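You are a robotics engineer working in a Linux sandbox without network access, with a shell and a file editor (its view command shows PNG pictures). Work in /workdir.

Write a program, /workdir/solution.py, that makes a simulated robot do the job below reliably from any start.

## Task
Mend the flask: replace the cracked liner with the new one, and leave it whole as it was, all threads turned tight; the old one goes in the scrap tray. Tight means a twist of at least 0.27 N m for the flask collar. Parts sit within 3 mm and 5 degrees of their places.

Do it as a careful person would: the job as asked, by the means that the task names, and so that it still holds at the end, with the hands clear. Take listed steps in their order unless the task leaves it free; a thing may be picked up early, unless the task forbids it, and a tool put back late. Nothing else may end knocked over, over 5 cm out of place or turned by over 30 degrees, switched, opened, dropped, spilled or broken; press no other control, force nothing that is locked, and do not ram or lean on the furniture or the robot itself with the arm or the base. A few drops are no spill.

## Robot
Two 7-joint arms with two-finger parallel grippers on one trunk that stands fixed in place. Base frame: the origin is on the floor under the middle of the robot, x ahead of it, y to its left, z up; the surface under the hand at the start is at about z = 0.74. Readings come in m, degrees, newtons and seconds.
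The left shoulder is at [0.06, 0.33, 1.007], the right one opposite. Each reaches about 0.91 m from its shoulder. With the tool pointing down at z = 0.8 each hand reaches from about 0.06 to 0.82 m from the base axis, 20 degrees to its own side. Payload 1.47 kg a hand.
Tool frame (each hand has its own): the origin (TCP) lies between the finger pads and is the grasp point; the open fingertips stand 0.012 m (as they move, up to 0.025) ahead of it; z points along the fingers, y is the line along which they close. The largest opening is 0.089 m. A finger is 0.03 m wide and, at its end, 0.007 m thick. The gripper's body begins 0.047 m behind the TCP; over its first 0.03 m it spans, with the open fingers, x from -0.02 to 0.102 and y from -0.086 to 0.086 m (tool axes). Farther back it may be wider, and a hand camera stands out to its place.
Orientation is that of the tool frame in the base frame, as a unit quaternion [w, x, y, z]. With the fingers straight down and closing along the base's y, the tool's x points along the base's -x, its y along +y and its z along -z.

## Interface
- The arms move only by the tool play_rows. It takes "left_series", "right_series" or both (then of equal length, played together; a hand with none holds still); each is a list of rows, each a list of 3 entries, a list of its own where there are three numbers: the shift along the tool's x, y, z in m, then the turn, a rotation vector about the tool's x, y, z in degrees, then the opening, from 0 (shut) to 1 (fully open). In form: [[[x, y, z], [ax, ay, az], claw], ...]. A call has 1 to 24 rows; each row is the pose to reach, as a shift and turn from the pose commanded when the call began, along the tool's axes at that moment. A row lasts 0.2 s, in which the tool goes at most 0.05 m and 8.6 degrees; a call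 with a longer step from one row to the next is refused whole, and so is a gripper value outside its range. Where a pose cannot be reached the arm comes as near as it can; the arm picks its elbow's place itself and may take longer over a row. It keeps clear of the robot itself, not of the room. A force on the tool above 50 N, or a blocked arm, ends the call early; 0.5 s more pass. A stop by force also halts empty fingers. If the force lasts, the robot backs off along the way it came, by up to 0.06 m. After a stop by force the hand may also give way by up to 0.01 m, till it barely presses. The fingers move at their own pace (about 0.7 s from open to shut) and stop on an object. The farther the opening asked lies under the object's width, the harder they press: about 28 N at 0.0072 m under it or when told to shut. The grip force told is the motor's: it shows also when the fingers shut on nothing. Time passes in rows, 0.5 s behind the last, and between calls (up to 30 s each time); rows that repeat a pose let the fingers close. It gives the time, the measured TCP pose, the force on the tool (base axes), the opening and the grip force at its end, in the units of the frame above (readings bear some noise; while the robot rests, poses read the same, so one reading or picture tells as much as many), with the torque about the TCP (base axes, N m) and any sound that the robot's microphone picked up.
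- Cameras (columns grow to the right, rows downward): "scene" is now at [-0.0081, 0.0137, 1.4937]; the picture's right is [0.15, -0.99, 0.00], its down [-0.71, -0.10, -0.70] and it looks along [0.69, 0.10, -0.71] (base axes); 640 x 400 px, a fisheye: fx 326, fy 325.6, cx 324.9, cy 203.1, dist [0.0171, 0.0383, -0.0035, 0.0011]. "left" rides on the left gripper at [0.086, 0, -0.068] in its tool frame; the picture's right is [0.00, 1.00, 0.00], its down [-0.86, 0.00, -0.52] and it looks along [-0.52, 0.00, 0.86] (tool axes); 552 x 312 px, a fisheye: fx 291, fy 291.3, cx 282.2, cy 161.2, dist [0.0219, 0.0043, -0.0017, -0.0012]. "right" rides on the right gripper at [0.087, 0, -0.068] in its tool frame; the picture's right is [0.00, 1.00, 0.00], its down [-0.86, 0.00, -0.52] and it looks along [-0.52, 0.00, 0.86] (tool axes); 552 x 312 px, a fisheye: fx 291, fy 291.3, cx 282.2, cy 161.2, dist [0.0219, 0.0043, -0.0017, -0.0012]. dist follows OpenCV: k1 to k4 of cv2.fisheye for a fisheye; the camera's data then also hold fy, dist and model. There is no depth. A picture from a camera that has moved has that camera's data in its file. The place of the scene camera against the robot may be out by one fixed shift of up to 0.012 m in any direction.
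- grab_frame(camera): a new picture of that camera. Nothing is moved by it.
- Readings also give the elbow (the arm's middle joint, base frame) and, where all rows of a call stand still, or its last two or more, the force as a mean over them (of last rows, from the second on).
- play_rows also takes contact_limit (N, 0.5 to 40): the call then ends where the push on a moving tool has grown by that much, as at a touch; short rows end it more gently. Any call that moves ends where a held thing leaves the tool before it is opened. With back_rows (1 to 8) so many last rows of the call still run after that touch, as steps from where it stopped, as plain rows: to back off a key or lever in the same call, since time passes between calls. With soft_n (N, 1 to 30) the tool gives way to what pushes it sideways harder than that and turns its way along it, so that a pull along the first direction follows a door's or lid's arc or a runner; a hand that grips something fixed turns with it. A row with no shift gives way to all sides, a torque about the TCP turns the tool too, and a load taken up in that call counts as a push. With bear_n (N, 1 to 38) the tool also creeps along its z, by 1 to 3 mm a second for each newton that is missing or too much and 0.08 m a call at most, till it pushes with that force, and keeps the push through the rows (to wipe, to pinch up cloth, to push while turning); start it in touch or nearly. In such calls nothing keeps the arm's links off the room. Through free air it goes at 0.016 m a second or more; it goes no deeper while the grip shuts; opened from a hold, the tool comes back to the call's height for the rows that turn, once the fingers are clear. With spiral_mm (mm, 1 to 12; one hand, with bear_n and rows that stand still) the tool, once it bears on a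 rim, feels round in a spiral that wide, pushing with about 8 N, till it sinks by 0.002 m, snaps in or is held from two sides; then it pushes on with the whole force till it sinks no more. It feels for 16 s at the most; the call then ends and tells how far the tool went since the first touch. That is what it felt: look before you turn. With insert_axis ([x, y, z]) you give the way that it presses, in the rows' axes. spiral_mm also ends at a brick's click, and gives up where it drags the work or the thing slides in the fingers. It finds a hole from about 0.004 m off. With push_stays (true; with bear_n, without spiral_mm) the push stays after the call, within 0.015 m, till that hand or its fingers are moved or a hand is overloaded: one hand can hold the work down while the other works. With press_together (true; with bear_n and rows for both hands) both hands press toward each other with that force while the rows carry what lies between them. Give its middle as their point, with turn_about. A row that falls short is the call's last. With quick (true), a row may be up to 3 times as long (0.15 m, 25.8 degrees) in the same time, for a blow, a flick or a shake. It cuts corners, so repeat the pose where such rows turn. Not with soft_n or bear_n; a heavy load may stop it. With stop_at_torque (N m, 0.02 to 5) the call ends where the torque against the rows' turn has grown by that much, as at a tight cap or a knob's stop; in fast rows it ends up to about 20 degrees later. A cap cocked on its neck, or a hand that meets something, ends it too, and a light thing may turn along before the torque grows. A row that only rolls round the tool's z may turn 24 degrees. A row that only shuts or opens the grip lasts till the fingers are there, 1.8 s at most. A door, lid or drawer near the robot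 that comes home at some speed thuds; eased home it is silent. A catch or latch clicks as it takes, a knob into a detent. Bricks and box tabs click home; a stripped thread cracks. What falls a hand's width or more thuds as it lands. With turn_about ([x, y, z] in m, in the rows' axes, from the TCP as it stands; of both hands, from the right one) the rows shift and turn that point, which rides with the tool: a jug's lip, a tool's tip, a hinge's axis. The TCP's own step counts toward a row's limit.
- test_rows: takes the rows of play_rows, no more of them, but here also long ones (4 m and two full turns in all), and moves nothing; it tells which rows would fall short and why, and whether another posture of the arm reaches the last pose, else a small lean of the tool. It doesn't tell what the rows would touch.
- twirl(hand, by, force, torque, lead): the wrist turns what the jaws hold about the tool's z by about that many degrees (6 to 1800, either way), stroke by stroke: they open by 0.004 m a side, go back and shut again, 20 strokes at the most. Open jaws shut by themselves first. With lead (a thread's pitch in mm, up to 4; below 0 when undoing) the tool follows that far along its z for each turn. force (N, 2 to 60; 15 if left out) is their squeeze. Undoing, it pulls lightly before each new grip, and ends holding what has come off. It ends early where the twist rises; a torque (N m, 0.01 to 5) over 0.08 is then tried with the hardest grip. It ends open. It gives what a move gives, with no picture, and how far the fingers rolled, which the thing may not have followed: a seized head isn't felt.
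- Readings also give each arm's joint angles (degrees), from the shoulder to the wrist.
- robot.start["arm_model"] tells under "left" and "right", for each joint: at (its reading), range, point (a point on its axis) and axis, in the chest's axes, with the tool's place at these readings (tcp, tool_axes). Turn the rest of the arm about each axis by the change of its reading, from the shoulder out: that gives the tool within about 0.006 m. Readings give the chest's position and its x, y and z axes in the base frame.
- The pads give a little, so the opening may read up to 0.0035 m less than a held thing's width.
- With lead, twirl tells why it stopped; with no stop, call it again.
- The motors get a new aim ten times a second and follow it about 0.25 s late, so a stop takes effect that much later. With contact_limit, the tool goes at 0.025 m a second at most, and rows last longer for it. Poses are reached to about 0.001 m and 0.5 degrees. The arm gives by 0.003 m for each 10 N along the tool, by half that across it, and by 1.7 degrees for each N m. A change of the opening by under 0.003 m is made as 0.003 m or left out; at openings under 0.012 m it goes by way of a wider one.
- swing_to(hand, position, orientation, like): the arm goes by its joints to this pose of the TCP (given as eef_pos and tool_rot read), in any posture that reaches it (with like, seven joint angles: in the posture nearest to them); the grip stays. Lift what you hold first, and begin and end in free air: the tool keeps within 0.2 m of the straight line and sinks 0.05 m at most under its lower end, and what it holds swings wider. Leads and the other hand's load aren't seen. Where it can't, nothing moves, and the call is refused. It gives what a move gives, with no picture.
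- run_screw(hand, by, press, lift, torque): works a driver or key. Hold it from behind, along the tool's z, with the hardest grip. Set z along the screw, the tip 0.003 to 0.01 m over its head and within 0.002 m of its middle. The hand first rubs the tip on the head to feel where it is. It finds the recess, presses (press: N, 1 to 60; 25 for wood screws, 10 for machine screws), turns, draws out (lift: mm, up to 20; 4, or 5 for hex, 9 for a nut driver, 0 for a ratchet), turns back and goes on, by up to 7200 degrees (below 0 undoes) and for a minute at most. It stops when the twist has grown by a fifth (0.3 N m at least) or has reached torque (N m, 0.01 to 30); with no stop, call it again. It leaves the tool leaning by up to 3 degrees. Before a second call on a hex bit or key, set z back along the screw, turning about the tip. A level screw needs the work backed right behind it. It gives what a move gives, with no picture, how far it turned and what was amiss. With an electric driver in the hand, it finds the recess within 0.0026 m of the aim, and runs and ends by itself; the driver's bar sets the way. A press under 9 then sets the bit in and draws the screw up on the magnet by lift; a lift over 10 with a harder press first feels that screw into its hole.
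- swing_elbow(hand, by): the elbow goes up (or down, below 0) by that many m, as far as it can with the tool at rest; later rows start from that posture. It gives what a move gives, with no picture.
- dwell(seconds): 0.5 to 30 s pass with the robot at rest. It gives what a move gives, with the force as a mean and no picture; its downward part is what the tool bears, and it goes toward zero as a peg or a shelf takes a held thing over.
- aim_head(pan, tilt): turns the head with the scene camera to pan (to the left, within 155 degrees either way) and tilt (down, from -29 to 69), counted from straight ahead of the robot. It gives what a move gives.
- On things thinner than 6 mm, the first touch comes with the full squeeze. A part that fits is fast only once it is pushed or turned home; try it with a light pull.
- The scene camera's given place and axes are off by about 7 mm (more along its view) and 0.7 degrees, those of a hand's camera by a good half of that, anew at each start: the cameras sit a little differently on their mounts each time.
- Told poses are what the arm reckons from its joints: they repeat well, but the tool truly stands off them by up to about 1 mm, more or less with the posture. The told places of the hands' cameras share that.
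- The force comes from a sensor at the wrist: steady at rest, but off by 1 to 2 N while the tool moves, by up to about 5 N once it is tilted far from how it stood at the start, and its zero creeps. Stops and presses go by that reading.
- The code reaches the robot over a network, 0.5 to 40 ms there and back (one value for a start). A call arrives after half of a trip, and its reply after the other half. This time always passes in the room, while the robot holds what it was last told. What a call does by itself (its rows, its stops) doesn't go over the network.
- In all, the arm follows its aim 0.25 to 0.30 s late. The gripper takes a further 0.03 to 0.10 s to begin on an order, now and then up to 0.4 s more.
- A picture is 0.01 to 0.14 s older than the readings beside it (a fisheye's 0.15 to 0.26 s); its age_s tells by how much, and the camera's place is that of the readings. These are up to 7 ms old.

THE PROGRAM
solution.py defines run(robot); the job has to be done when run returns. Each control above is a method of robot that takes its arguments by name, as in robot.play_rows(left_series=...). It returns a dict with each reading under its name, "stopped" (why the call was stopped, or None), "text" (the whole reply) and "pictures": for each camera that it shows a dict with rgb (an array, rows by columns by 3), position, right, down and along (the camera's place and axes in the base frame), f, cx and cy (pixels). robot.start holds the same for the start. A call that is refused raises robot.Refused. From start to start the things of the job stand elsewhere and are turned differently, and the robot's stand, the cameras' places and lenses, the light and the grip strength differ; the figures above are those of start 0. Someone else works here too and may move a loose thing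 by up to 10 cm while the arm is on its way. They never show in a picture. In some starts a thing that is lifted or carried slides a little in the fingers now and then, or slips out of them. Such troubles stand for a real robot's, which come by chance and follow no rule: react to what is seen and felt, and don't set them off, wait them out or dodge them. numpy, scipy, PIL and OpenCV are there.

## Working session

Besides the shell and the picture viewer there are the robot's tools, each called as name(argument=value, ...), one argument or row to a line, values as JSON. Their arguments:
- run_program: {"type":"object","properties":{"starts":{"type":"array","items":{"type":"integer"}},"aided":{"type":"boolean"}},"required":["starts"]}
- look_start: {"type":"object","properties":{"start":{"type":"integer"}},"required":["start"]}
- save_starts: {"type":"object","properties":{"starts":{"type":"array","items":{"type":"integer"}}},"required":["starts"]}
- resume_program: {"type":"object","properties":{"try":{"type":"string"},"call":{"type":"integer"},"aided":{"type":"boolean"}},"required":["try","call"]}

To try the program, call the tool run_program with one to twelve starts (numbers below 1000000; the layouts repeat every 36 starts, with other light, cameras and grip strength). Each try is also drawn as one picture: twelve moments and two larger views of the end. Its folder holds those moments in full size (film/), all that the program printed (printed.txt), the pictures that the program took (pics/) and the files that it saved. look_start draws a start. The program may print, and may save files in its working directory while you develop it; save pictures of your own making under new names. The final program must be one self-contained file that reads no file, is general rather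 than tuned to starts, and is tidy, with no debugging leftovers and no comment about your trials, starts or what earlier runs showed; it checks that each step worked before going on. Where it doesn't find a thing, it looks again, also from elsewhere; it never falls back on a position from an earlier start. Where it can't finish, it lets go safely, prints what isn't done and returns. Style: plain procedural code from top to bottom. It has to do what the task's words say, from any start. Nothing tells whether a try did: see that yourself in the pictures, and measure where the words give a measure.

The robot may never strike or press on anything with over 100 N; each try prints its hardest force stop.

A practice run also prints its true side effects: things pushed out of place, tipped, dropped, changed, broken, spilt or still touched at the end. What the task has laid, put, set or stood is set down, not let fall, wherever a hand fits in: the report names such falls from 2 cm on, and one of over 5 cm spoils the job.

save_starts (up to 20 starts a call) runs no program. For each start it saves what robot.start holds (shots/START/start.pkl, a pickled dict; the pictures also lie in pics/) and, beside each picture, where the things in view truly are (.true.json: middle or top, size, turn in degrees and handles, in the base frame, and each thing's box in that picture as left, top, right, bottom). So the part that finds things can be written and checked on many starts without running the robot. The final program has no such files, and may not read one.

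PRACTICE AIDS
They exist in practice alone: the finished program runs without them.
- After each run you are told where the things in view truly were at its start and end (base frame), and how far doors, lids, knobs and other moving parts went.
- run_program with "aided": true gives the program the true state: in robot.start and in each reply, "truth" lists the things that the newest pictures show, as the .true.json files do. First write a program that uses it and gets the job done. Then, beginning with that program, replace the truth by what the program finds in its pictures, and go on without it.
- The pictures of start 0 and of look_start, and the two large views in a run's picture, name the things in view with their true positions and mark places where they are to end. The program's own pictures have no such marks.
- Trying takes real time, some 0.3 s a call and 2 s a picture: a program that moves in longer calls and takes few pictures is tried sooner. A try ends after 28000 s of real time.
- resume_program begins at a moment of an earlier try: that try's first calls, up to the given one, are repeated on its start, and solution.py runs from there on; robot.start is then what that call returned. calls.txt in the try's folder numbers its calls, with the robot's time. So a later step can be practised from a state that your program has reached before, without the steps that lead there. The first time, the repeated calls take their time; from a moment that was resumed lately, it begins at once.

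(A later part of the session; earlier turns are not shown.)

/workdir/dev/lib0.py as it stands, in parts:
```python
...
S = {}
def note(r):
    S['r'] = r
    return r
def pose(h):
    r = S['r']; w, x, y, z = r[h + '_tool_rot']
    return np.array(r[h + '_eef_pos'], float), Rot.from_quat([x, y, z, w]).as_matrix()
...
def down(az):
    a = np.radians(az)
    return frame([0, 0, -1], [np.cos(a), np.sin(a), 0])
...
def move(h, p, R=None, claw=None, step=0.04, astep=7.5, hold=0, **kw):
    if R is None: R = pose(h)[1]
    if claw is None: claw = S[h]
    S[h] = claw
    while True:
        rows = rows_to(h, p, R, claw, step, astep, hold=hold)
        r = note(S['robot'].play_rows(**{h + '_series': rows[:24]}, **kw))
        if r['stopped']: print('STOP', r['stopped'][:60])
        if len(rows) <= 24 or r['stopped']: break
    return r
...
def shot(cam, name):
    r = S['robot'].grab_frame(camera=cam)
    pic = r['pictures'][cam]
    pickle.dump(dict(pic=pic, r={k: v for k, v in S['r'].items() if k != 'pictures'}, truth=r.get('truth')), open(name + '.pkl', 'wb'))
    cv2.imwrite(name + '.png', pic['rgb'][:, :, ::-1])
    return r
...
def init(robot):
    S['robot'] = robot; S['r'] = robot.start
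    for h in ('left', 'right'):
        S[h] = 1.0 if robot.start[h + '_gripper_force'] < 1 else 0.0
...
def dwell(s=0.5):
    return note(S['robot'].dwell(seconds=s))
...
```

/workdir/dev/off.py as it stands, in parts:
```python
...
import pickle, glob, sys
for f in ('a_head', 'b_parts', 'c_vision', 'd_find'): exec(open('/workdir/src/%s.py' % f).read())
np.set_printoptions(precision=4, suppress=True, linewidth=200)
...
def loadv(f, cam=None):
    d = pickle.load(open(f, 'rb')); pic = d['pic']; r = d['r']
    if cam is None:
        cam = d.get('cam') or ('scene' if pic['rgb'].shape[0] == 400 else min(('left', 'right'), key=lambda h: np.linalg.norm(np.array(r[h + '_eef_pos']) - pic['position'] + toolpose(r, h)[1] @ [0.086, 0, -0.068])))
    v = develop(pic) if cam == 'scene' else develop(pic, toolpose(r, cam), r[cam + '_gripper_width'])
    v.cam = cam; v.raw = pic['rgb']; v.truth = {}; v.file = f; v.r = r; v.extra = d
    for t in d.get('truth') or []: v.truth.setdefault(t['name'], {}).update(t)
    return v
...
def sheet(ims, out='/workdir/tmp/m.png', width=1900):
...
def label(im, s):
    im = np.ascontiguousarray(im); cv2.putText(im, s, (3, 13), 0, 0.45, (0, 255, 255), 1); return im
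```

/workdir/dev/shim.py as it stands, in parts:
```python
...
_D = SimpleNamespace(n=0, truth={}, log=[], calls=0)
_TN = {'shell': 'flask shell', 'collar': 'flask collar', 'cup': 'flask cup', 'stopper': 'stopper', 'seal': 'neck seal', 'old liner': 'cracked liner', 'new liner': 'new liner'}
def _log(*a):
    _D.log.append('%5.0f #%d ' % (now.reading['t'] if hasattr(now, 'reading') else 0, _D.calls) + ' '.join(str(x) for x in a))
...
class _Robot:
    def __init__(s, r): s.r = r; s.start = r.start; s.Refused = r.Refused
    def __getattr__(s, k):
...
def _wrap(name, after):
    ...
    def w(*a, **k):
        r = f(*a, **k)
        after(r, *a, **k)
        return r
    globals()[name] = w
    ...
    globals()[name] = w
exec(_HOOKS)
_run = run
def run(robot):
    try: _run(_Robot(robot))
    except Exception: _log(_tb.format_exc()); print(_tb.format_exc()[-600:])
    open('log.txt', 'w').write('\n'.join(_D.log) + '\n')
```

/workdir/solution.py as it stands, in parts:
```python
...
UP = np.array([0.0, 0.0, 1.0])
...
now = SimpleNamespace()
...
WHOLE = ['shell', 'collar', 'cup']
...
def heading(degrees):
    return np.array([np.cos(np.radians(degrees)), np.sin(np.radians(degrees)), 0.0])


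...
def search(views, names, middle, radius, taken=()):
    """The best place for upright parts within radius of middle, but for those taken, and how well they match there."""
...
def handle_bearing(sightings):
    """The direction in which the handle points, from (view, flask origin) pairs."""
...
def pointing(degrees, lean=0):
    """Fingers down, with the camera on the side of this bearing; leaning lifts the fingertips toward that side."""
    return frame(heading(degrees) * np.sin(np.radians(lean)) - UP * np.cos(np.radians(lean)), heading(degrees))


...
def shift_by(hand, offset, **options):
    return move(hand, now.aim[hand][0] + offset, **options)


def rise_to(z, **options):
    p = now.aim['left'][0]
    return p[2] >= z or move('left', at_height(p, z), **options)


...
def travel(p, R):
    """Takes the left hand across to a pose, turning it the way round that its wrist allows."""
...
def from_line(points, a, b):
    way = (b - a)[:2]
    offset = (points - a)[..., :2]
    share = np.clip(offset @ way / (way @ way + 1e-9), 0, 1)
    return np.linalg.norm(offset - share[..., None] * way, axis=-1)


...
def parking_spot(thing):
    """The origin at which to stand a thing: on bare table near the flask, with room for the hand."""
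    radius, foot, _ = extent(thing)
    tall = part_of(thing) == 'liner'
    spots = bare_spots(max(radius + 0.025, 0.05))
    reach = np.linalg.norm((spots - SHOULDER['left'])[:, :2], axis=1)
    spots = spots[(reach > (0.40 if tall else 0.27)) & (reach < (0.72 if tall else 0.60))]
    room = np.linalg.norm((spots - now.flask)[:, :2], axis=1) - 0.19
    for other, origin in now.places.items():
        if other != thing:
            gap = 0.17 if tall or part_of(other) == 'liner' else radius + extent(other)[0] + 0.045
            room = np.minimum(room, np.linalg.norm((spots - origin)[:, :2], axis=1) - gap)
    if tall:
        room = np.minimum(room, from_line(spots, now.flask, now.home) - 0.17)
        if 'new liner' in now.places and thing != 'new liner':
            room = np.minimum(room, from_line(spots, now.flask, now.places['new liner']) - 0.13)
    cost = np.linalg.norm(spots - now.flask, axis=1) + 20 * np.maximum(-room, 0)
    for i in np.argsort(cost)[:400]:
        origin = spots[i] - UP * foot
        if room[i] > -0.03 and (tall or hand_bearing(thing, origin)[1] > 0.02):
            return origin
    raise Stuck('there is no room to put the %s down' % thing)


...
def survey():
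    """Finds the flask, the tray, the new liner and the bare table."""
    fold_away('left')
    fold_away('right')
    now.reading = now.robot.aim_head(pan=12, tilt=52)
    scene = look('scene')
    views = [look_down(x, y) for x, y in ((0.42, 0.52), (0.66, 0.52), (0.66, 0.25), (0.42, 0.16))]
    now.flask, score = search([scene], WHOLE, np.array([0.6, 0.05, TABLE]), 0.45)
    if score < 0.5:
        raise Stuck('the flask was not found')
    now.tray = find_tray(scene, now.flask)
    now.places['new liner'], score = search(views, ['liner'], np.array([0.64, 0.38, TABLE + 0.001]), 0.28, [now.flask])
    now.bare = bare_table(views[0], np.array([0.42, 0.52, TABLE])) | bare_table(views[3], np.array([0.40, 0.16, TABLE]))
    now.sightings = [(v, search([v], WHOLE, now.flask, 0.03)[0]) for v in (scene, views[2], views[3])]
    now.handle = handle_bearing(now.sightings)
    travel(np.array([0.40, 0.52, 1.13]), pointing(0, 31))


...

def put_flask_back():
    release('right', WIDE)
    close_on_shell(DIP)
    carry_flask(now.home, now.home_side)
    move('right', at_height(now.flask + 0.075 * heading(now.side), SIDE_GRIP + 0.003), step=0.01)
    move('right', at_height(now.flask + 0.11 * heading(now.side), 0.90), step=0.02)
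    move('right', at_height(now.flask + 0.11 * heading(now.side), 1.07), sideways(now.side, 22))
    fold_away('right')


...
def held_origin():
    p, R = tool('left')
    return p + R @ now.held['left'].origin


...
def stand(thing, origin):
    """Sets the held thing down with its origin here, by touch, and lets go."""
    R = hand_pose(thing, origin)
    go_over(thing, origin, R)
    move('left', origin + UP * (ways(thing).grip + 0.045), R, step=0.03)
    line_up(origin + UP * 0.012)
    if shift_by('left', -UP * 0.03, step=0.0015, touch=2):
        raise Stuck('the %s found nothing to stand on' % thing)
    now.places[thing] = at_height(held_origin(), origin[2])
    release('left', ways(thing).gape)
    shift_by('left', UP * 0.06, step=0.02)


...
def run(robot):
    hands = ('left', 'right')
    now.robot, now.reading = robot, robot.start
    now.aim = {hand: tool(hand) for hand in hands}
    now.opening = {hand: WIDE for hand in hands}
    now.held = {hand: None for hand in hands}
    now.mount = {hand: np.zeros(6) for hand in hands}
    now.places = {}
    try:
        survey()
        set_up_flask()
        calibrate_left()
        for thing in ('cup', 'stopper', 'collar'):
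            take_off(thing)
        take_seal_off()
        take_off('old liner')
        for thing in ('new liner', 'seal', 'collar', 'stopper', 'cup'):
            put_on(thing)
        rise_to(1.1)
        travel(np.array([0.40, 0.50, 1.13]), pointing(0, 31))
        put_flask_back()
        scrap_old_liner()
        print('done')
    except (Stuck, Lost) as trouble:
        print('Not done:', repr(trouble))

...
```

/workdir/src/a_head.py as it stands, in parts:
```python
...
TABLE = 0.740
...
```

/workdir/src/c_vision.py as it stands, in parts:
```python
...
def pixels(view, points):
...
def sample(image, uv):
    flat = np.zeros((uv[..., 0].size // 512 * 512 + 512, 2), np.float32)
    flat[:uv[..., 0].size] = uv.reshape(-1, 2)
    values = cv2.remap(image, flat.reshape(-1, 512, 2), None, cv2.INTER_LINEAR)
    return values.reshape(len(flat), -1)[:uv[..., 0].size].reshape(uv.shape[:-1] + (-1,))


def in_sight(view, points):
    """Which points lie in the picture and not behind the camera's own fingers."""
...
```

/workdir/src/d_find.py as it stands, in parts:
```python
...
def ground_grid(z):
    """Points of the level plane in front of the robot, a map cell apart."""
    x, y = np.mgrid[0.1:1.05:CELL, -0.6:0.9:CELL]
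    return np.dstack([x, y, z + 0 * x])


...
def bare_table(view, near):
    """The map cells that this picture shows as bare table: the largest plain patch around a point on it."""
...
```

View /workdir/runs/036_start4/film.png

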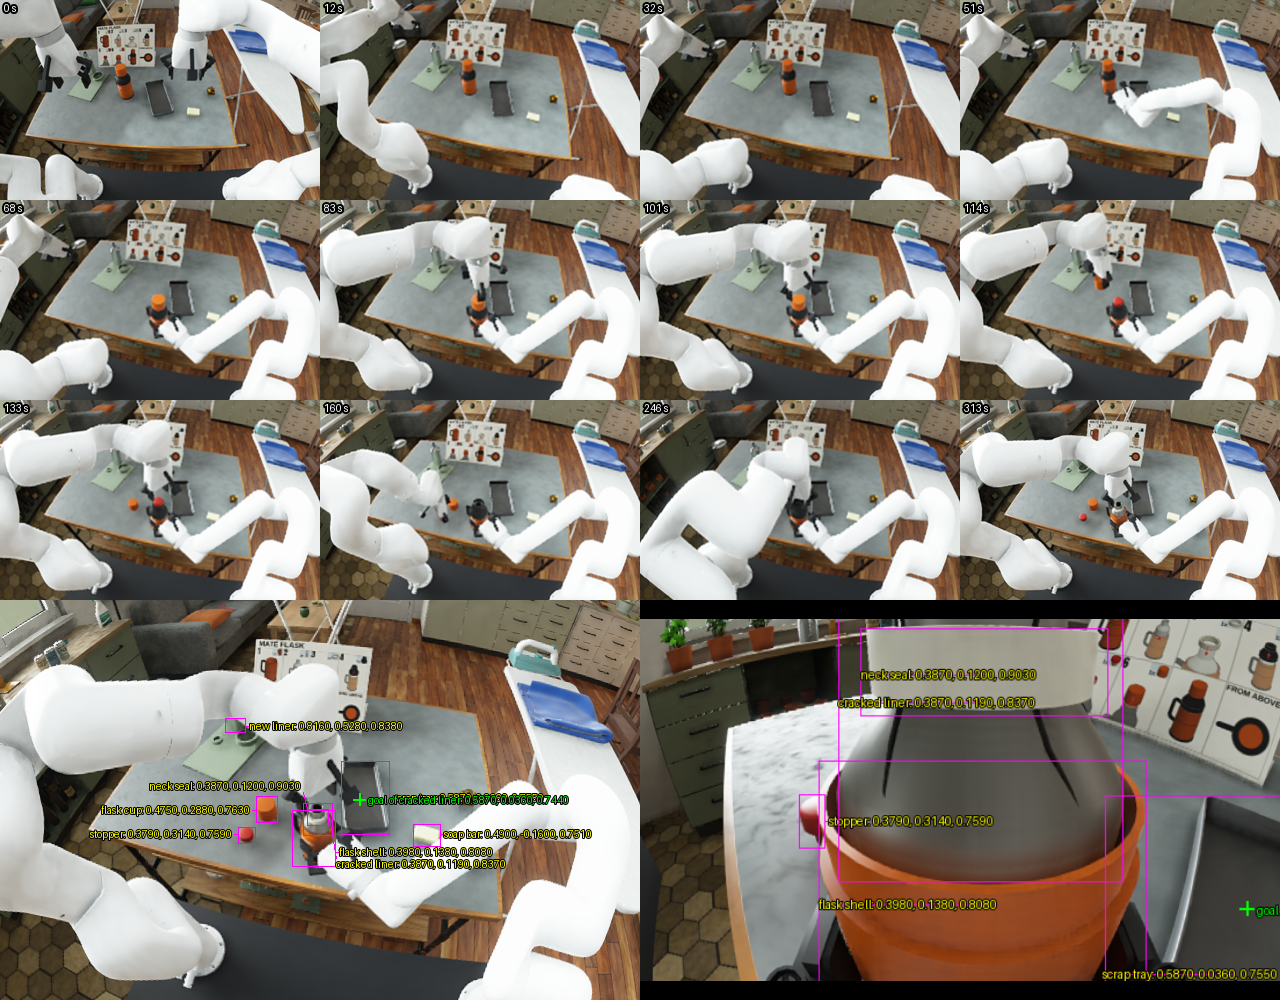

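```bash
cd /workdir; grep -E '^ *[0-9]+ #' runs/036_start4/log.txt | cut -c1-230 | tail -32
```

```text
   70 #43 == calibrate_left
   76 #46    search v11 cup 1 0.02 [0.3862 0.1212 0.74  ] score 0.65 err [-1.8  2.2  0. ] tilt 0
   80 #49    search v12 cup 1 0.02 [0.3916 0.1219 0.74  ] score 0.61 err [3.6 2.9 0. ] tilt 0
   84 #52    search v13 cup 1 0.02 [0.3925 0.118  0.74  ] score 0.57 err [ 4.5 -1.   0. ] tilt 0
   88 #55    search v14 cup 1 0.02 [0.3872 0.1169 0.74  ] score 0.68 err [-0.8 -2.1  0. ] tilt 0
   90 #58    search v15 cup 1 0.02 [0.3867 0.1151 0.74  ] score 0.77 err [-1.3 -3.9  0. ] tilt 0
   95 #61    search v16 cup 1 0.02 [0.3917 0.1217 0.74  ] score 0.64 err [3.7 2.7 0. ] tilt 0
   95 #61    mount [ 2.  -0.5 10. ] [ 0.   -0.03 -0.09] [0.3889 0.1189 0.74  ] err [ 0.9 -0.1  0. ] tilt 0
   95 #61 == take_off cup
  106 #67    close_on True 0.0563 27.9 [ 35. -14.  -2. 134.  -1.  59. -93.] [-0.1, -0.3, -0.6]
  110 #69 == stand cup [0.476 0.288 0.564]
  120 #75    held v17 cup kept 0.95 [ 1.  -0.1 -0.   0. ] slid 0.96 [ 0.7 -0.1 -0.8 -0.3]  err [ 1.1  0.1 -0.1] tilt 0
  121 #77    play_rows ['move', 'shift_by', 'stand'] ['stopped in row 11 (left hand): TOUCH'] L [0.475, 0.2874, 0.7729] w 0.0563 R [0.3866, 0.1169, 0.8199]
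  126 #79    q [  3.   2.   2. 139.   0.  39.  60.]
  126 #79 == take_off stopper
  138 #86    close_on True 0.0391 27.8 [ 31. -15.   1. 133.   0.  61. -94.] [-0.3, 0.4, -0.4]
  143 #88 == stand stopper [0.38  0.312 0.566]
  155 #94    held v18 stopper kept 0.47 [ 0.5 -1.1 -0.  -0. ] slid 0.81 [-2.2 -1.  -4.5 -0.9] SLID err [ 1.2 -2.2 -2.8] tilt 0
  156 #96    play_rows ['move', 'shift_by', 'stand'] ['stopped in row 12 (left hand): TOUCH'] L [0.3794, 0.3137, 0.7885] w 0.0389 R [0.3866, 0.1169, 0.8199]
  161 #98    q [-26. -20.  31. 156.  15.  43. 128.]
  161 #98 == take_off collar
  171 #104    see_top v19 ['collar'] shift [0.4 0.4 0. ] err [ 1.3 -0.8  0. ] tilt 0
  176 #107    close_on True 0.0484 27.5 [ 32. -14.   1. 136.   0.  58. -94.] [-0.7, 0.2, -0.5]
  176 #108    twirl ['unscrew', 'take_off', 'run'] ['fingers rolled: -1020.0', 'strokes: 6'] L [0.3866, 0.1193, 0.9509] w 0.0716 R [0.3854, 0.1164, 0.8199]
  246 #109    twirl ['unscrew', 'take_off', 'run'] ['fingers rolled: -361.0', 'strokes: 5', 'stopped: it has come off its thread and is still held'] L [0.387, 0.12, 0.9586] w 0.0487 R [0.3856, 0.1164, 0.8199]
  290 #109    q [-46. -45.  65. 131.  42.  76. 172.]
  294 #111 == stand collar [ 0.388 -0.136  0.618]
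  303 #117    held v20 collar kept 0.36 [ 1.3  0.1 -0.  -0. ] slid 0.56 [-0.   0.3 -3.4  0.4] SLID err [-0.3 -0.4 -2. ] tilt 0
  306 #120    play_rows ['grip', 'release', 'stand'] ['heard: thud'] L [0.3892, -0.135, 1.0197] w 0.0725 R [0.3855, 0.1164, 0.8199]
  308 #121    q [-86. -28. 124.  72.  24.  91.   6.]
  308 #121 == take_seal_off
  314 #126 Traceback (most recent call last):
```

```bash
cd /workdir; cat > tmp/bare.py <<'EOF'
exec(open('/workdir/dev/off.py').read())
ims = []
for run in sys.argv[1:]:
    d = glob.glob('/workdir/runs/%s*' % run)[0]
    vs = [loadv(d + '/v%03d.pkl' % n) for n in (2, 5)]
    for v, near in zip(vs, ([0.42, 0.52, TABLE], [0.40, 0.16, TABLE])):
        b = bare_table(v, np.array(near)); g = ground_grid(TABLE)
        im = (sample(v.rgb, pixels(v, g)) * in_sight(v, g)[..., None]).astype(np.uint8)[..., ::-1].copy()
        e = b ^ ndimage.binary_erosion(b); im[e] = (0, 255, 0)
        ims.append(label(cv2.resize(im[::-1, ::-1][:, 20:300], None, fx=1.6, fy=1.6), run))
sheet(ims)
EOF
python3 tmp/bare.py 036_start2 036_start3 036_start4 036_start6
```

```text
(no output)
```

View /workdir/tmp/m.png

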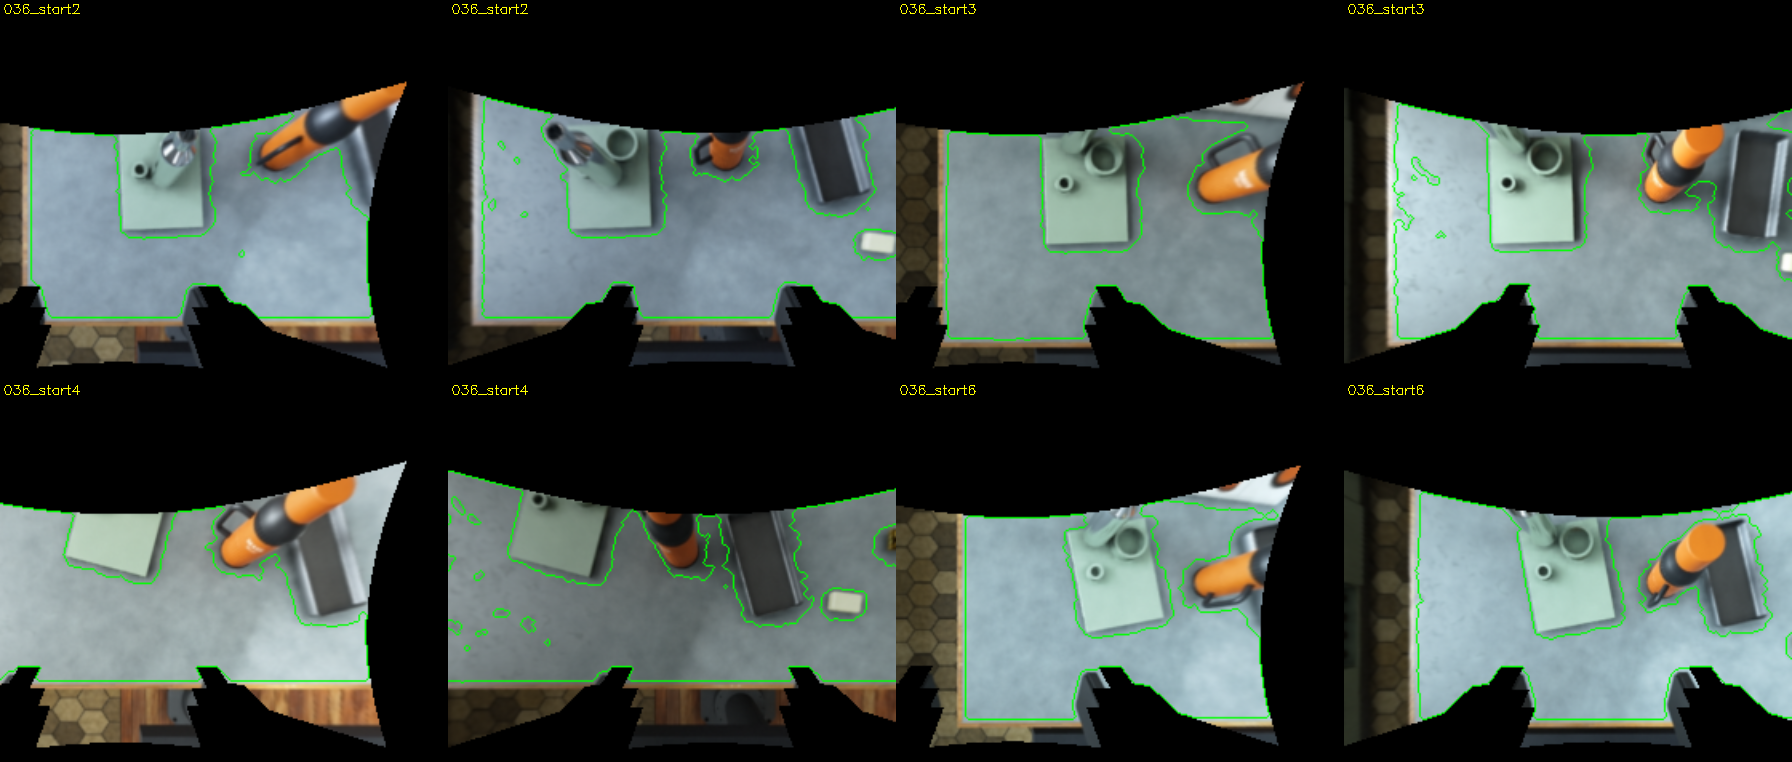

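```bash
cd /workdir; cat > tmp/sub.py <<'EOF'
def sub(f, a, b, n=1):
    s = open(f).read(); assert s.count(a) >= 1, (f, a); open(f, 'w').write(s.replace(a, b) if n == 0 else s.replace(a, b, n))
def block(f, a, b, new):
    s = open(f).read(); i = s.index(a); j = s.index(b, i + 1) if b else len(s); open(f, 'w').write(s[:i] + new + s[j:])
A, B, C, D, E, F, G = ['/workdir/src/%s.py' % n for n in ('a_head', 'b_parts', 'c_vision', 'd_find', 'e_move', 'f_plan', 'g_job')]
H, SH = '/workdir/dev/hooks.py', '/workdir/dev/shim.py'
EOF
python3 - <<'EOF'
exec(open('/workdir/tmp/sub.py').read())
sub(F, "    room = np.linalg.norm((spots - now.flask)[:, :2], axis=1) - 0.19\n", "    room = np.minimum(from_line(spots, now.flask, now.flask + heading(now.side)) - 0.19, spots[:, 1] - now.flask[1] + 0.02)\n")
sub(G, """    if shift_by('left', -UP * 0.03, step=0.0015, touch=2):
        raise""", """    if shift_by('left', -UP * 0.03, step=0.0015, touch=2) or held_origin()[2] > origin[2] + 0.008:
        raise""")
sub(G, """    now.sightings = [(v, search([v], WHOLE, now.flask, 0.03)[0]) for v in (scene, views[2], views[3])]
    now.handle = handle_bearing(now.sightings)
""", """    now.handle = handle_bearing([(v, search([v], WHOLE, now.flask, 0.03)[0]) for v in (scene, views[2], views[3])])
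""")
sub(SH, "        after(r, *a, **k)\n", "        try: after(r, *a, **k)\n        except Exception as e: _log('HOOK', name, repr(e))\n")
sub(SH, "'new liner': 'new liner'}", "'new liner': 'new liner', 'liner': 'cracked liner'}")
sub(SH, "s.r = r; s.start = r.start;", "s.r = r; s.start = {**RESUME['start'], **r.start} if RESUME else r.start;")
sub(SH, "exec(_HOOKS)\n", '''def _stage(name):
    f = globals()[name]
    def w(*a, **k):
        if _D.depth: return f(*a, **k)
        _D.stage += 1
        if RESUME and _D.stage < RESUME['stage']: return
        if RESUME and _D.stage == RESUME['stage']:
            vars(now).update(RESUME['now']); _D.calls = RESUME['calls']; now.robot.start = RESUME['start']; _D.n = RESUME['n']
        st = {a: v for a, v in vars(now).items() if a not in ('robot', 'reading')}
        _pk.dump(dict(now=st, stage=_D.stage, calls=_D.calls, n=_D.n, start={a: v for a, v in now.robot.start.items() if a not in ('pictures', 'truth')}), open('state_%d.pkl' % _D.calls, 'wb'))
        _D.depth += 1
        try: return f(*a, **k)
        finally: _D.depth -= 1
    globals()[name] = w
_D.depth = _D.stage = 0
if RESUME:
    import zlib as _z, base64 as _b
    RESUME = _pk.loads(_z.decompress(_b.b64decode(RESUME)))
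exec(_HOOKS)
''')
sub(SH, "print(_tb.format_exc()[-600:])", "print(_tb.format_exc()[-200:])")
open(H, 'a').write("for _n in ('survey', 'set_up_flask', 'calibrate_left', 'take_off', 'take_seal_off', 'put_on', 'put_flask_back', 'scrap_old_liner'): _stage(_n)\n")
sub(G, """        rise_to(1.1)
        travel(np.array([0.40, 0.50, 1.13]), pointing(0, 31))
        put_flask_back()""", "        put_flask_back()")
sub(G, "def put_flask_back():\n", "def put_flask_back():\n    rise_to(1.1)\n    travel(np.array([0.40, 0.50, 1.13]), pointing(0, 31))\n")
EOF
cat > build.sh <<'EOF'
#!/bin/bash
# build.sh dev|nosave|final [state file to resume from]
cd /workdir
cat src/[a-z]_*.py > solution.py
if [ "$1" != final ]; then
  { echo; [ "$1" = nosave ] && echo "SAVE = False" || echo "SAVE = True"
    if [ -n "$2" ]; then python3 -c "import zlib,base64;print('RESUME = %r' % base64.b64encode(zlib.compress(open('$2','rb').read())).decode())"; else echo "RESUME = None"; fi
    echo "_HOOKS = r'''"; cat dev/hooks.py; echo "'''"; cat dev/shim.py; } >> solution.py
fi
python3 -c "import solution" && wc -l solution.py; rm -rf __pycache__
EOF
cat > tmp/lg.sh <<'EOF'
#!/bin/bash
# lg.sh run [from-pattern] [width]
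f=$(ls -d /workdir/runs/$1* | head -1)/log.txt
sed -n "/${2:-.}/,\$p" $f | sed -e "s/play_rows //; s/'//g; s/stopped in row [0-9]* //; s/  */ /g" | cut -c1-${3:-190}
EOF
chmod +x tmp/lg.sh; ./build.sh dev
```

```text
1281 solution.py
```

run_program(
  starts=[2,3,4,6],
  aided=true,
)

```text
start 2: the program ran to its end; ended at 540 s after 370 calls; force stops 0; side effects: wj shell is still touched; picture: runs/037_start2/film.png
truly, at the start (base frame, m): flask shell middle [0.654, 0.138, 0.808], turned -61.0 degrees; new liner middle [0.608, 0.406, 0.838], turned 52.0 degrees; flask cup middle [0.664, 0.118, 0.939], turned -61.0 degrees; flask collar middle [0.664, 0.118, 0.898], turned -61.0 degrees; scrap tray top [0.667, -0.138, 0.744], turned -75.0 degrees; soap bar middle [0.44, -0.26, 0.751], turned -97.0 degrees
truly, at the end (base frame, m): flask shell middle [0.423, 0.097, 0.808], turned -54.0 degrees; new liner middle [0.608, 0.406, 0.838], turned 52.0 degrees; neck seal middle [0.436, 0.08, 0.903], turned -55.0 degrees; stopper middle [0.564, 0.223, 0.759], turned -11.0 degrees; flask cup middle [0.348, 0.248, 0.763], turned 174.0 degrees; flask collar middle [0.396, 0.352, 0.776], turned 0.0 degrees; cracked liner middle [0.436, 0.079, 0.837], turned -53.0 degrees; scrap tray top [0.667, -0.138, 0.744], turned -75.0 degrees; scrap tray middle [0.667, -0.138, 0.755], turned -75.0 degrees; soap bar middle [0.44, -0.26, 0.751], turned -97.0 degrees; flask board middle [0.606, 0.41, 0.754], turned -88.0 degrees
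Not done: Stuck('the seal could not be lifted')

start 3: the program ran to its end; ended at 117 s after 77 calls; force stops 0; side effects: wj shell is still touched; wj cup is still touched; picture: runs/037_start3/film.png
truly, at the start (base frame, m): flask shell middle [0.6, 0.036, 0.808], turned -151.0 degrees; new liner middle [0.687, 0.377, 0.838], turned -154.0 degrees; flask cup middle [0.581, 0.026, 0.939], turned -151.0 degrees; flask collar middle [0.581, 0.026, 0.898], turned -151.0 degrees; scrap tray top [0.577, -0.194, 0.744], turned -97.0 degrees; soap bar middle [0.39, -0.31, 0.751], turned -97.0 degrees
truly, at the end (base frame, m): flask shell middle [0.451, 0.093, 0.808], turned -138.0 degrees; new liner middle [0.687, 0.377, 0.838], turned -154.0 degrees; stopper middle [0.435, 0.079, 0.933], turned -138.0 degrees; flask cup middle [0.347, 0.248, 0.763], turned 12.0 degrees; flask collar middle [0.435, 0.079, 0.898], turned -138.0 degrees; scrap tray top [0.577, -0.194, 0.744], turned -97.0 degrees; flask board middle [0.571, 0.344, 0.754], turned -88.0 degrees; scrap tray middle [0.577, -0.194, 0.755], turned -97.0 degrees; soap bar middle [0.39, -0.31, 0.751], turned -97.0 degrees; mate flask leaflet middle [0.87, 0.033, 0.873], turned -97.0 degrees
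Not done: Stuck('the cup found nothing to stand on')

start 4: the program ran to its end; ended at 479 s after 309 calls; force stops 0; side effects: wj shell is still touched; picture: runs/037_start4/film.png
truly, at the start (base frame, m): flask shell middle [0.629, 0.249, 0.808], turned -126.0 degrees; new liner middle [0.816, 0.528, 0.838], turned -114.0 degrees; flask cup middle [0.616, 0.232, 0.939], turned -126.0 degrees; flask collar middle [0.616, 0.232, 0.898], turned -126.0 degrees; scrap tray top [0.587, 0.036, 0.744], turned -75.0 degrees; soap bar middle [0.49, -0.16, 0.751], turned -97.0 degrees; scrap tray middle [0.587, 0.036, 0.755], turned -75.0 degrees
truly, at the end (base frame, m): flask shell middle [0.398, 0.14, 0.808], turned -118.0 degrees; new liner middle [0.816, 0.528, 0.838], turned -114.0 degrees; neck seal middle [0.388, 0.121, 0.904], turned -118.0 degrees; stopper middle [0.388, 0.315, 0.759], turned 105.0 degrees; flask cup middle [0.515, 0.264, 0.763], turned 29.0 degrees; flask collar middle [0.476, 0.376, 0.776], turned -91.0 degrees; cracked liner middle [0.387, 0.121, 0.837], turned -119.0 degrees; scrap tray top [0.587, 0.036, 0.744], turned -75.0 degrees; scrap tray middle [0.587, 0.036, 0.755], turned -75.0 degrees; soap bar middle [0.49, -0.16, 0.751], turned -97.0 degrees
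Not done: Stuck('the seal could not be lifted')

start 6: the program ran to its end; ended at 84 s after 55 calls; force stops 0; side effects: wj shell is still touched; picture: runs/037_start6/film.png
truly, at the start (base frame, m): flask shell middle [0.534, 0.023, 0.808], turned -32.0 degrees; new liner middle [0.669, 0.311, 0.838], turned -155.0 degrees; flask cup middle [0.553, 0.011, 0.939], turned -32.0 degrees; flask collar middle [0.553, 0.011, 0.898], turned -32.0 degrees; scrap tray top [0.568, -0.153, 0.744], turned -77.0 degrees; soap bar middle [0.39, -0.36, 0.751], turned -97.0 degrees; scrap tray middle [0.568, -0.153, 0.755], turned -77.0 degrees
truly, at the end (base frame, m): flask shell middle [0.411, 0.1, 0.808], turned -41.0 degrees; new liner middle [0.669, 0.311, 0.838], turned -155.0 degrees; flask cup middle [0.427, 0.085, 0.939], turned -41.0 degrees; flask collar middle [0.427, 0.086, 0.898], turned -41.0 degrees; scrap tray top [0.568, -0.153, 0.744], turned -77.0 degrees; flask board middle [0.57, 0.255, 0.754], turned -79.0 degrees; scrap tray middle [0.568, -0.153, 0.755], turned -77.0 degrees; mate flask leaflet middle [0.875, 0.034, 0.873], turned -97.0 degrees
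Not done: Stuck('the flask is not where it was seen')
```

```bash
cd /workdir; tmp/lg.sh 037_start2 take_seal_off 130 | head -40; tmp/lg.sh 037_start4 take_seal_off 130 | head -32; tmp/lg.sh 037_start3 "take_off cup"; tmp/lg.sh 037_start6 carry_flask
```

```text
 281 #119 == take_seal_off
 290 #125 see_top v21 [liner, seal] shift [-0.5 0.1 0. ] err [0.6 0.2 0.5] tilt 0
 313 #144 flats 6.5 rel 36.0
 318 #147 load -0.25
 320 #149 load 2.12
 322 #152 load 0.19
 325 #155 loosen 0.0429
 329 #159 squeeze 2.07 ask 42.5 w 43.2 z 0.9200
 334 #164 squeeze 0.67 ask 42.6 w 43.2 z 0.9200
 335 #165 load 0.03
 337 #167 load 2.07
 342 #172 load 0.32
 344 #174 load 2.02
 347 #177 load -0.16
 349 #180 loosen 0.0432
 354 #185 squeeze 2.03 ask 42.5 w 42.9 z 0.9202
 359 #190 squeeze 0.87 ask 42.6 w 43.2 z 0.9202
 360 #191 load 0.02
 362 #193 load -0.04
 367 #197 squeeze 0.03 ask 42.6 w 42.9 z 0.9460
 367 #198 [move, pinch_seal, take_seal_off] [(left hand): TOUCH] L [0.4367, 0.0802, 0.93] w 0.0429 R [0.4345, 0.0775, 0.8201]
 376 #205 squeeze 0.37 ask 42.5 w 43.2 z 0.9200
 381 #210 squeeze 2.63 ask 42.4 w 43.2 z 0.9200
 386 #215 squeeze 0.53 ask 42.5 w 43.2 z 0.9200
 391 #220 squeeze 2.33 ask 42.4 w 43.2 z 0.9200
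 396 #225 squeeze 0.63 ask 42.5 w 43.2 z 0.9200
 397 #226 load 0.21
 399 #228 load 2.2
 404 #233 load -0.08
 406 #235 load 2.14
 409 #238 load 0.07
 411 #241 loosen 0.0432
 416 #246 squeeze 1.53 ask 42.4 w 42.9 z 0.9204
 417 #247 load -0.09
 420 #249 load 2.04
 425 #254 load -0.24
 427 #256 load 1.7
 429 #259 load 0.01
 432 #262 loosen 0.0429
 437 #267 squeeze 1.83 ask 42.5 w 42.9 z 0.9202
 282 #120 == take_seal_off
 290 #126 see_top v21 [liner, seal] shift [-0.3 0.4 0. ] err [ 0.7 -1.4 0.5] tilt 0
 313 #145 flats 7.8 rel 35.7
 317 #148 load 0.76
 319 #150 load 0.86
 321 #153 loosen 0.0432
 325 #157 squeeze 0.03 ask 42.8 w 42.9 z 0.9197
 330 #162 squeeze 0.03 ask 42.7 w 42.9 z 0.9197
 335 #167 squeeze 0.07 ask 42.6 w 43.2 z 0.9197
 340 #172 squeeze 1.80 ask 42.5 w 42.9 z 0.9197
 341 #173 load 0.38
 344 #175 load 0.61
 348 #179 squeeze 1.97 ask 42.5 w 42.9 z 0.9457
 350 #181 seal_is_up False err [-0.3 -0.4 6. ] tilt 0
 350 #182 [move, pinch_seal, take_seal_off] [(left hand): TOUCH] L [0.3884, 0.1202, 0.9249] w 0.0429 R [0.3854, 0.1184, 0.8197]
 358 #189 squeeze 0.37 ask 42.6 w 42.9 z 0.9207
 363 #194 squeeze 0.30 ask 42.5 w 42.9 z 0.9206
 368 #199 squeeze 0.23 ask 42.4 w 42.9 z 0.9206
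 373 #204 squeeze 1.90 ask 42.3 w 42.9 z 0.9206
 374 #205 load 0.88
 376 #207 load 0.97
 378 #209 [move, pinch_seal, take_seal_off] [(left hand): TOUCH] L [0.3875, 0.121, 0.923] w 0.0429 R [0.3854, 0.1184, 0.8197]
 387 #216 squeeze 0.10 ask 42.4 w 42.9 z 0.9206
 392 #221 squeeze 0.13 ask 42.3 w 42.9 z 0.9206
 396 #226 squeeze 2.63 ask 42.2 w 42.9 z 0.9206
 402 #231 squeeze 0.03 ask 42.3 w 42.9 z 0.9206
 407 #236 squeeze 2.40 ask 42.2 w 42.9 z 0.9206
 412 #241 squeeze 0.23 ask 42.3 w 42.9 z 0.9206
 417 #246 squeeze 2.60 ask 42.2 w 42.9 z 0.9206
 422 #251 squeeze 0.23 ask 42.3 w 42.9 z 0.9206
 426 #256 squeeze 2.70 ask 42.2 w 42.9 z 0.9206
 431 #261 squeeze 0.50 ask 42.3 w 42.9 z 0.9206
 92 #61 == take_off cup
 103 #67 close_on True 0.0559 28.0 [ 30. -2. 3. 122. 0. 60. -99.] [0.0, 0.3, 0.1]
 106 #69 == stand cup [0.348 0.248 0.564]
 115 #75 held v17 cup kept 0.90 [ 1.1 1.2 -0. 0. ] slid 0.90 [ 0.9 1.3 -0.6 -0.3] err [ 0.5 -0.3 -0.1] tilt 0
 116 #77 [move, shift_by, stand] [(left hand): TOUCH] L [0.3464, 0.2475, 0.7844] w 0.0551 R [0.439, 0.0834, 0.8201]
 56 #35 == carry_flask [0.428 0.088 0.74 ] 228.639865230727
 59 #38 [move, carry_flask, set_up_flask] [(right hand): TOUCH] L [0.4, 0.5198, 1.13] w 0.0887 R [0.4248, 0.0828, 0.8202]
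 64 #41 search v10 cup 1 0.005 [0.4287 0.087 0.74 ] score 0.38 err [1.7 2. 0. ] tilt 0
 67 #43 shell 0.0796 229 [-30. 77. 60. 139. 149. 64. 123.]
 67 #43 == calibrate_left
 72 #46 search v11 cup 1 0.02 [0.4274 0.0743 0.74 ] score 0.47 err [ 0.4 -10.7 0. ] tilt 0
 76 #49 search v12 cup 1 0.02 [0.4172 0.0861 0.74 ] score 0.60 err [-9.8 1.1 0. ] tilt 0
 80 #52 search v13 cup 1 0.02 [0.4301 0.0953 0.74 ] score 0.44 err [ 3.1 10.3 0. ] tilt 0
 84 #55 search v14 cup 1 0.02 [0.4395 0.0856 0.74 ] score 0.34 err [12.5 0.6 0. ] tilt 0
 84 #55 search v14 cup 1 0.15 [0.4395 0.0856 0.74 ] score 0.34 err [12.5 0.6 0. ] tilt 0
```

```bash
cd /workdir
cat > dev/e26.py <<'EOF'
def fz():
    r = note(S['robot'].dwell(seconds=0.5)); return r['left_mean force'][2]
def tr(name=None):
    note(S['robot'].dwell(seconds=0.5))
    g = shot('left', name) if name else S['robot'].grab_frame(camera='left')
    t = {x['name']: x for x in g['truth'] if 'foot_top_z' in x}
    S['L'] = t.get('cracked liner', S.get('L'))
    return t.get('neck seal', {})
def sh(s): return '%s y%s t%s %s' % (s.get('centre'), s.get('yaw'), s.get('tilt'), s.get('foot_top_z'))
W = lambda: '%.1f/%.1f' % (S['r']['left_gripper_width'] * 1000, S['r']['left_gripper_force'])
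def gr(*ws): note(S['robot'].play_rows(left_series=[[[0, 0, 0], [0, 0, 0], w / 0.0889] for w in ws])); S['left'] = ws[-1] / 0.0889
def run(robot):
    init(robot)
    p, R = pose('left'); p = np.array([0.437, 0.080, 0.920]); Z = np.array([0, 0, 1.0])
    T = lambda v: R @ Rot.from_rotvec(v, degrees=True).as_matrix()
    for k in range(12):
        move('left', p, R, claw=0.055 / 0.0889, step=0.01)
        gr(0); f0 = fz(); out = [W()]
        q = p + [0, 0, 0.004]; move('left', q, R, step=0.002); n = 0
        for v in ([3, 0, 0], [-3, 0, 0], [0, 3, 0], [0, 0, 20]):
            if fz() > f0 - 1: break
            move('left', q + 0.02 * (R - T(v))[:, 2], T(v)); move('left', q, R); n += 1
        note(robot.play_rows(left_series=[[[0, 0, -z], [0, 0, 0], 0] for z in (0.048, 0.06, 0.06)]))
        s = tr('off%d' % k); print(k, out, n, 'off', W(), (S['r']['stopped'] or '')[:50], np.round((np.array(s.get('centre', [0, 0, 0])) - pose('left')[0]) @ R * 1000), 't', s.get('tilt'))
        P = np.array([0.57, 0.05, 0])
        if s.get('foot_top_z', [0])[0] < 0.93:
            print('   LOST', sh(s))
            if not s or s['tilt'] > 10 or s['centre'][2] < 0.9: return
            continue
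        move('left', P + Z * 0.98, R, step=0.03); move('left', P + Z * 0.785, R, step=0.03)
        move('left', P + Z * 0.765, R, step=0.003, contact_limit=2); z = pose('left')[0][2]; gr(0.06)
        s = tr(); c = np.array(s['centre']) * [1, 1, 0]; print('   parked', round(z, 4), sh(s))
        if np.linalg.norm((c - P)[:2]) > 0.04 or s['tilt'] > 10: return
        move('left', c + Z * 0.79, R); g = c + 0.015 * R[:, 1]
        move('left', g + Z * 0.785, R, claw=0.023 / 0.0889); gr(0.023); move('left', g + Z * 0.7735, R, step=0.003, contact_limit=2); gr(0)
        move('left', g + Z * 0.972, R, step=0.03); move('left', p + 0.015 * R[:, 1] + Z * 0.052, R, step=0.03)
        s = tr()
        if s['foot_top_z'][0] < 0.927: print('wall lost', sh(s)); return
        g = pose('left')[0]; d = np.array(S['L']['centre']) - s['centre']; d[2] = 0.9305 - s['foot_top_z'][0]; g = g + d
        move('left', g, R, step=0.004); move('left', g - Z * 0.018, R, step=0.002, contact_limit=2); z = pose('left')[0][2]; w = W()
        gr(0.021); move('left', g + Z * 0.01, R); gr(0.055); s = tr(); print('   on', w, round(z, 4), sh(s), S['L']['centre'])
        if s['foot_top_z'][1] > 0.92: return
        p[:2] = s['centre'][:2]; move('left', p + Z * 0.045, R)
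EOF
sed -i "s/if r\['stopped'\]: print('STOP', r\['stopped'\]\[:60\])/if r['stopped'] and 'as much as' not in r['stopped']: print('STOP', r['stopped'][:70])/" dev/lib0.py; cat dev/lib0.py dev/e26.py > solution.py
```

```text
(no output)
```

resume_program(
  try="024_start2",
  call=130,
  aided=true,
)

```text
start 2: the program ran to its end; ended at 309 s after 11 calls; force stops 0; side effects: wj shell is still touched; picture: runs/038_start2/film.png
truly, at the start (base frame, m): flask shell middle [0.654, 0.138, 0.808], turned -61.0 degrees; new liner middle [0.608, 0.406, 0.838], turned 52.0 degrees; flask cup middle [0.664, 0.118, 0.939], turned -61.0 degrees; flask collar middle [0.664, 0.118, 0.898], turned -61.0 degrees; scrap tray top [0.667, -0.138, 0.744], turned -75.0 degrees; soap bar middle [0.44, -0.26, 0.751], turned -97.0 degrees
truly, at the end (base frame, m): flask shell middle [0.423, 0.097, 0.808], turned -52.0 degrees; new liner middle [0.608, 0.406, 0.838], turned 52.0 degrees; neck seal middle [0.435, 0.081, 0.923], turned -51.0 degrees; stopper middle [0.565, 0.221, 0.759], turned 29.0 degrees; flask cup middle [0.347, 0.247, 0.763], turned 175.0 degrees; flask collar middle [0.395, 0.352, 0.776], turned 179.0 degrees; cracked liner middle [0.437, 0.079, 0.837], turned -53.0 degrees; scrap tray top [0.667, -0.138, 0.744], turned -75.0 degrees; scrap tray middle [0.667, -0.138, 0.755], turned -75.0 degrees; soap bar middle [0.44, -0.26, 0.751], turned -97.0 degrees; flask board middle [0.606, 0.41, 0.754], turned -88.0 degrees
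0 ['44.5/28.1'] 1 off 0.0/21.9  [ 1.  2. 61.] t 29
   LOST [0.435, 0.081, 0.923] y-51.0 t29 [0.906, 0.939]
```

```bash
cd /workdir; python3 - <<'EOF'
s = open('dev/e26.py').read()
a = s.index("    for k in range(12):"); b = s.index("        s = tr(); c = np.array(s['centre']) * [1, 1, 0]; print('   parked'")
s = s[:a] + '''    R00 = R; P = np.array([0.57, 0.05, 0]); move('left', p + Z * 0.04, R); s = tr()
    for k in range(16):
        az = np.degrees(np.arctan2(R00[1, 0], R00[0, 0])); R = down(az + (s['yaw'] - az + 18) % 36 - 18)
        move('left', p + Z * 0.04, R, claw=0.055 / 0.0889); p[2] = 0.918; move('left', p, R, step=0.01)
        gr(0); f0 = fz(); out = [W()]; w0 = S['r']['left_gripper_width']
        q = p + [0, 0, 0.004]; move('left', q, R, step=0.002); n = 0
        for v in ([3, 0, 0], [-3, 0, 0], [0, 3, 0], [0, 0, 20]):
            if fz() > f0 - 1: break
            move('left', q + 0.02 * (R - T(v))[:, 2], T(v)); move('left', q, R); n += 1
        under = (0.0007, 0.0005, 0.0009, 0.0012)[k % 4]
        gr(w0 - under); fz(); out.append(W()); q = pose('left')[0]
        path = [q + Z * z for z in (0.008, 0.02, 0.04)] + list(np.linspace(q + Z * 0.04, P + Z * 0.96, 4)[1:]) + list(np.linspace(P + Z * 0.96, P + Z * 0.785, 5)[1:])
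        note(robot.play_rows(left_series=[[((x - q) @ R).tolist(), [0, 0, 0], S['left']] for x in path])); w = W()
        s = {x['name']: x for x in robot.grab_frame(camera='left')['truth'] if 'foot_top_z' in x}.get('neck seal', {})
        print(k, under, out, n, 'off', w, (S['r']['stopped'] or '')[:50], np.round((np.array(s.get('centre', [0, 0, 0])) - pose('left')[0]) @ R * 1000), 't', s.get('tilt'))
        if not s: return
        if s['centre'][2] > 0.9:
            move('left', P + Z * 0.98, R); gr(0.055); print('   LOST', sh(s))
            if s['tilt'] > 10: return
            continue
        move('left', P + Z * 0.765, R, step=0.004, contact_limit=2); z = pose('left')[0][2]; gr(0.06)
''' + s[b:]
s = s.replace("print('   parked', round(z, 4), sh(s))", "pk = sh(s)").replace("if np.linalg.norm((c - P)[:2]) > 0.04 or s['tilt'] > 10: return", "if np.linalg.norm((c - P)[:2]) > 0.04 or s['tilt'] > 10: print(pk); return")
s = s.replace("print('   on', w, round(z, 4), sh(s), S['L']['centre'])", "print('      on', w, round(z, 4), 't', s['tilt'], np.round((np.array(s['centre']) - S['L']['centre']) * 1000))")
open('dev/e27.py', 'w').write(s)
EOF
cat dev/lib0.py dev/e27.py > solution.py
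```

```text
(no output)
```

resume_program(
  try="024_start2",
  call=130,
  aided=true,
)

```text
start 2: the program ran to its end; ended at 318 s after 18 calls; force stops 1, the hardest at 62 N; side effects: wj shell is still touched; wj liner cracked is still touched; wj seal is still touched; picture: runs/039_start2/film.png
truly, at the start (base frame, m): flask shell middle [0.654, 0.138, 0.808], turned -61.0 degrees; new liner middle [0.608, 0.406, 0.838], turned 52.0 degrees; flask cup middle [0.664, 0.118, 0.939], turned -61.0 degrees; flask collar middle [0.664, 0.118, 0.898], turned -61.0 degrees; scrap tray top [0.667, -0.138, 0.744], turned -75.0 degrees; soap bar middle [0.44, -0.26, 0.751], turned -97.0 degrees
truly, at the end (base frame, m): flask shell middle [0.465, 0.083, 0.826], turned -61.0 degrees; new liner middle [0.608, 0.406, 0.838], turned 52.0 degrees; neck seal middle [0.551, 0.052, 0.951], turned -79.0 degrees; stopper middle [0.565, 0.221, 0.759], turned 29.0 degrees; flask cup middle [0.347, 0.247, 0.763], turned 175.0 degrees; flask collar middle [0.395, 0.352, 0.776], turned 179.0 degrees; cracked liner middle [0.507, 0.06, 0.878], turned -58.0 degrees; scrap tray top [0.667, -0.138, 0.744], turned -75.0 degrees; scrap tray middle [0.667, -0.138, 0.755], turned -75.0 degrees; soap bar middle [0.44, -0.26, 0.751], turned -97.0 degrees; flask board middle [0.606, 0.41, 0.754], turned -88.0 degrees; mate flask leaflet middle [0.935, 0.141, 0.873], turned -85.0 degrees
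0 0.0007 ['42.9/28.1', '43.2/3.9'] 1 off 51.8/2.8 stopped in row 8 (left hand): the force on the too [ 1.  5. 10.] t 14
   LOST [0.535, 0.053, 0.948] y-54.0 t14 [0.935, 0.961]
```

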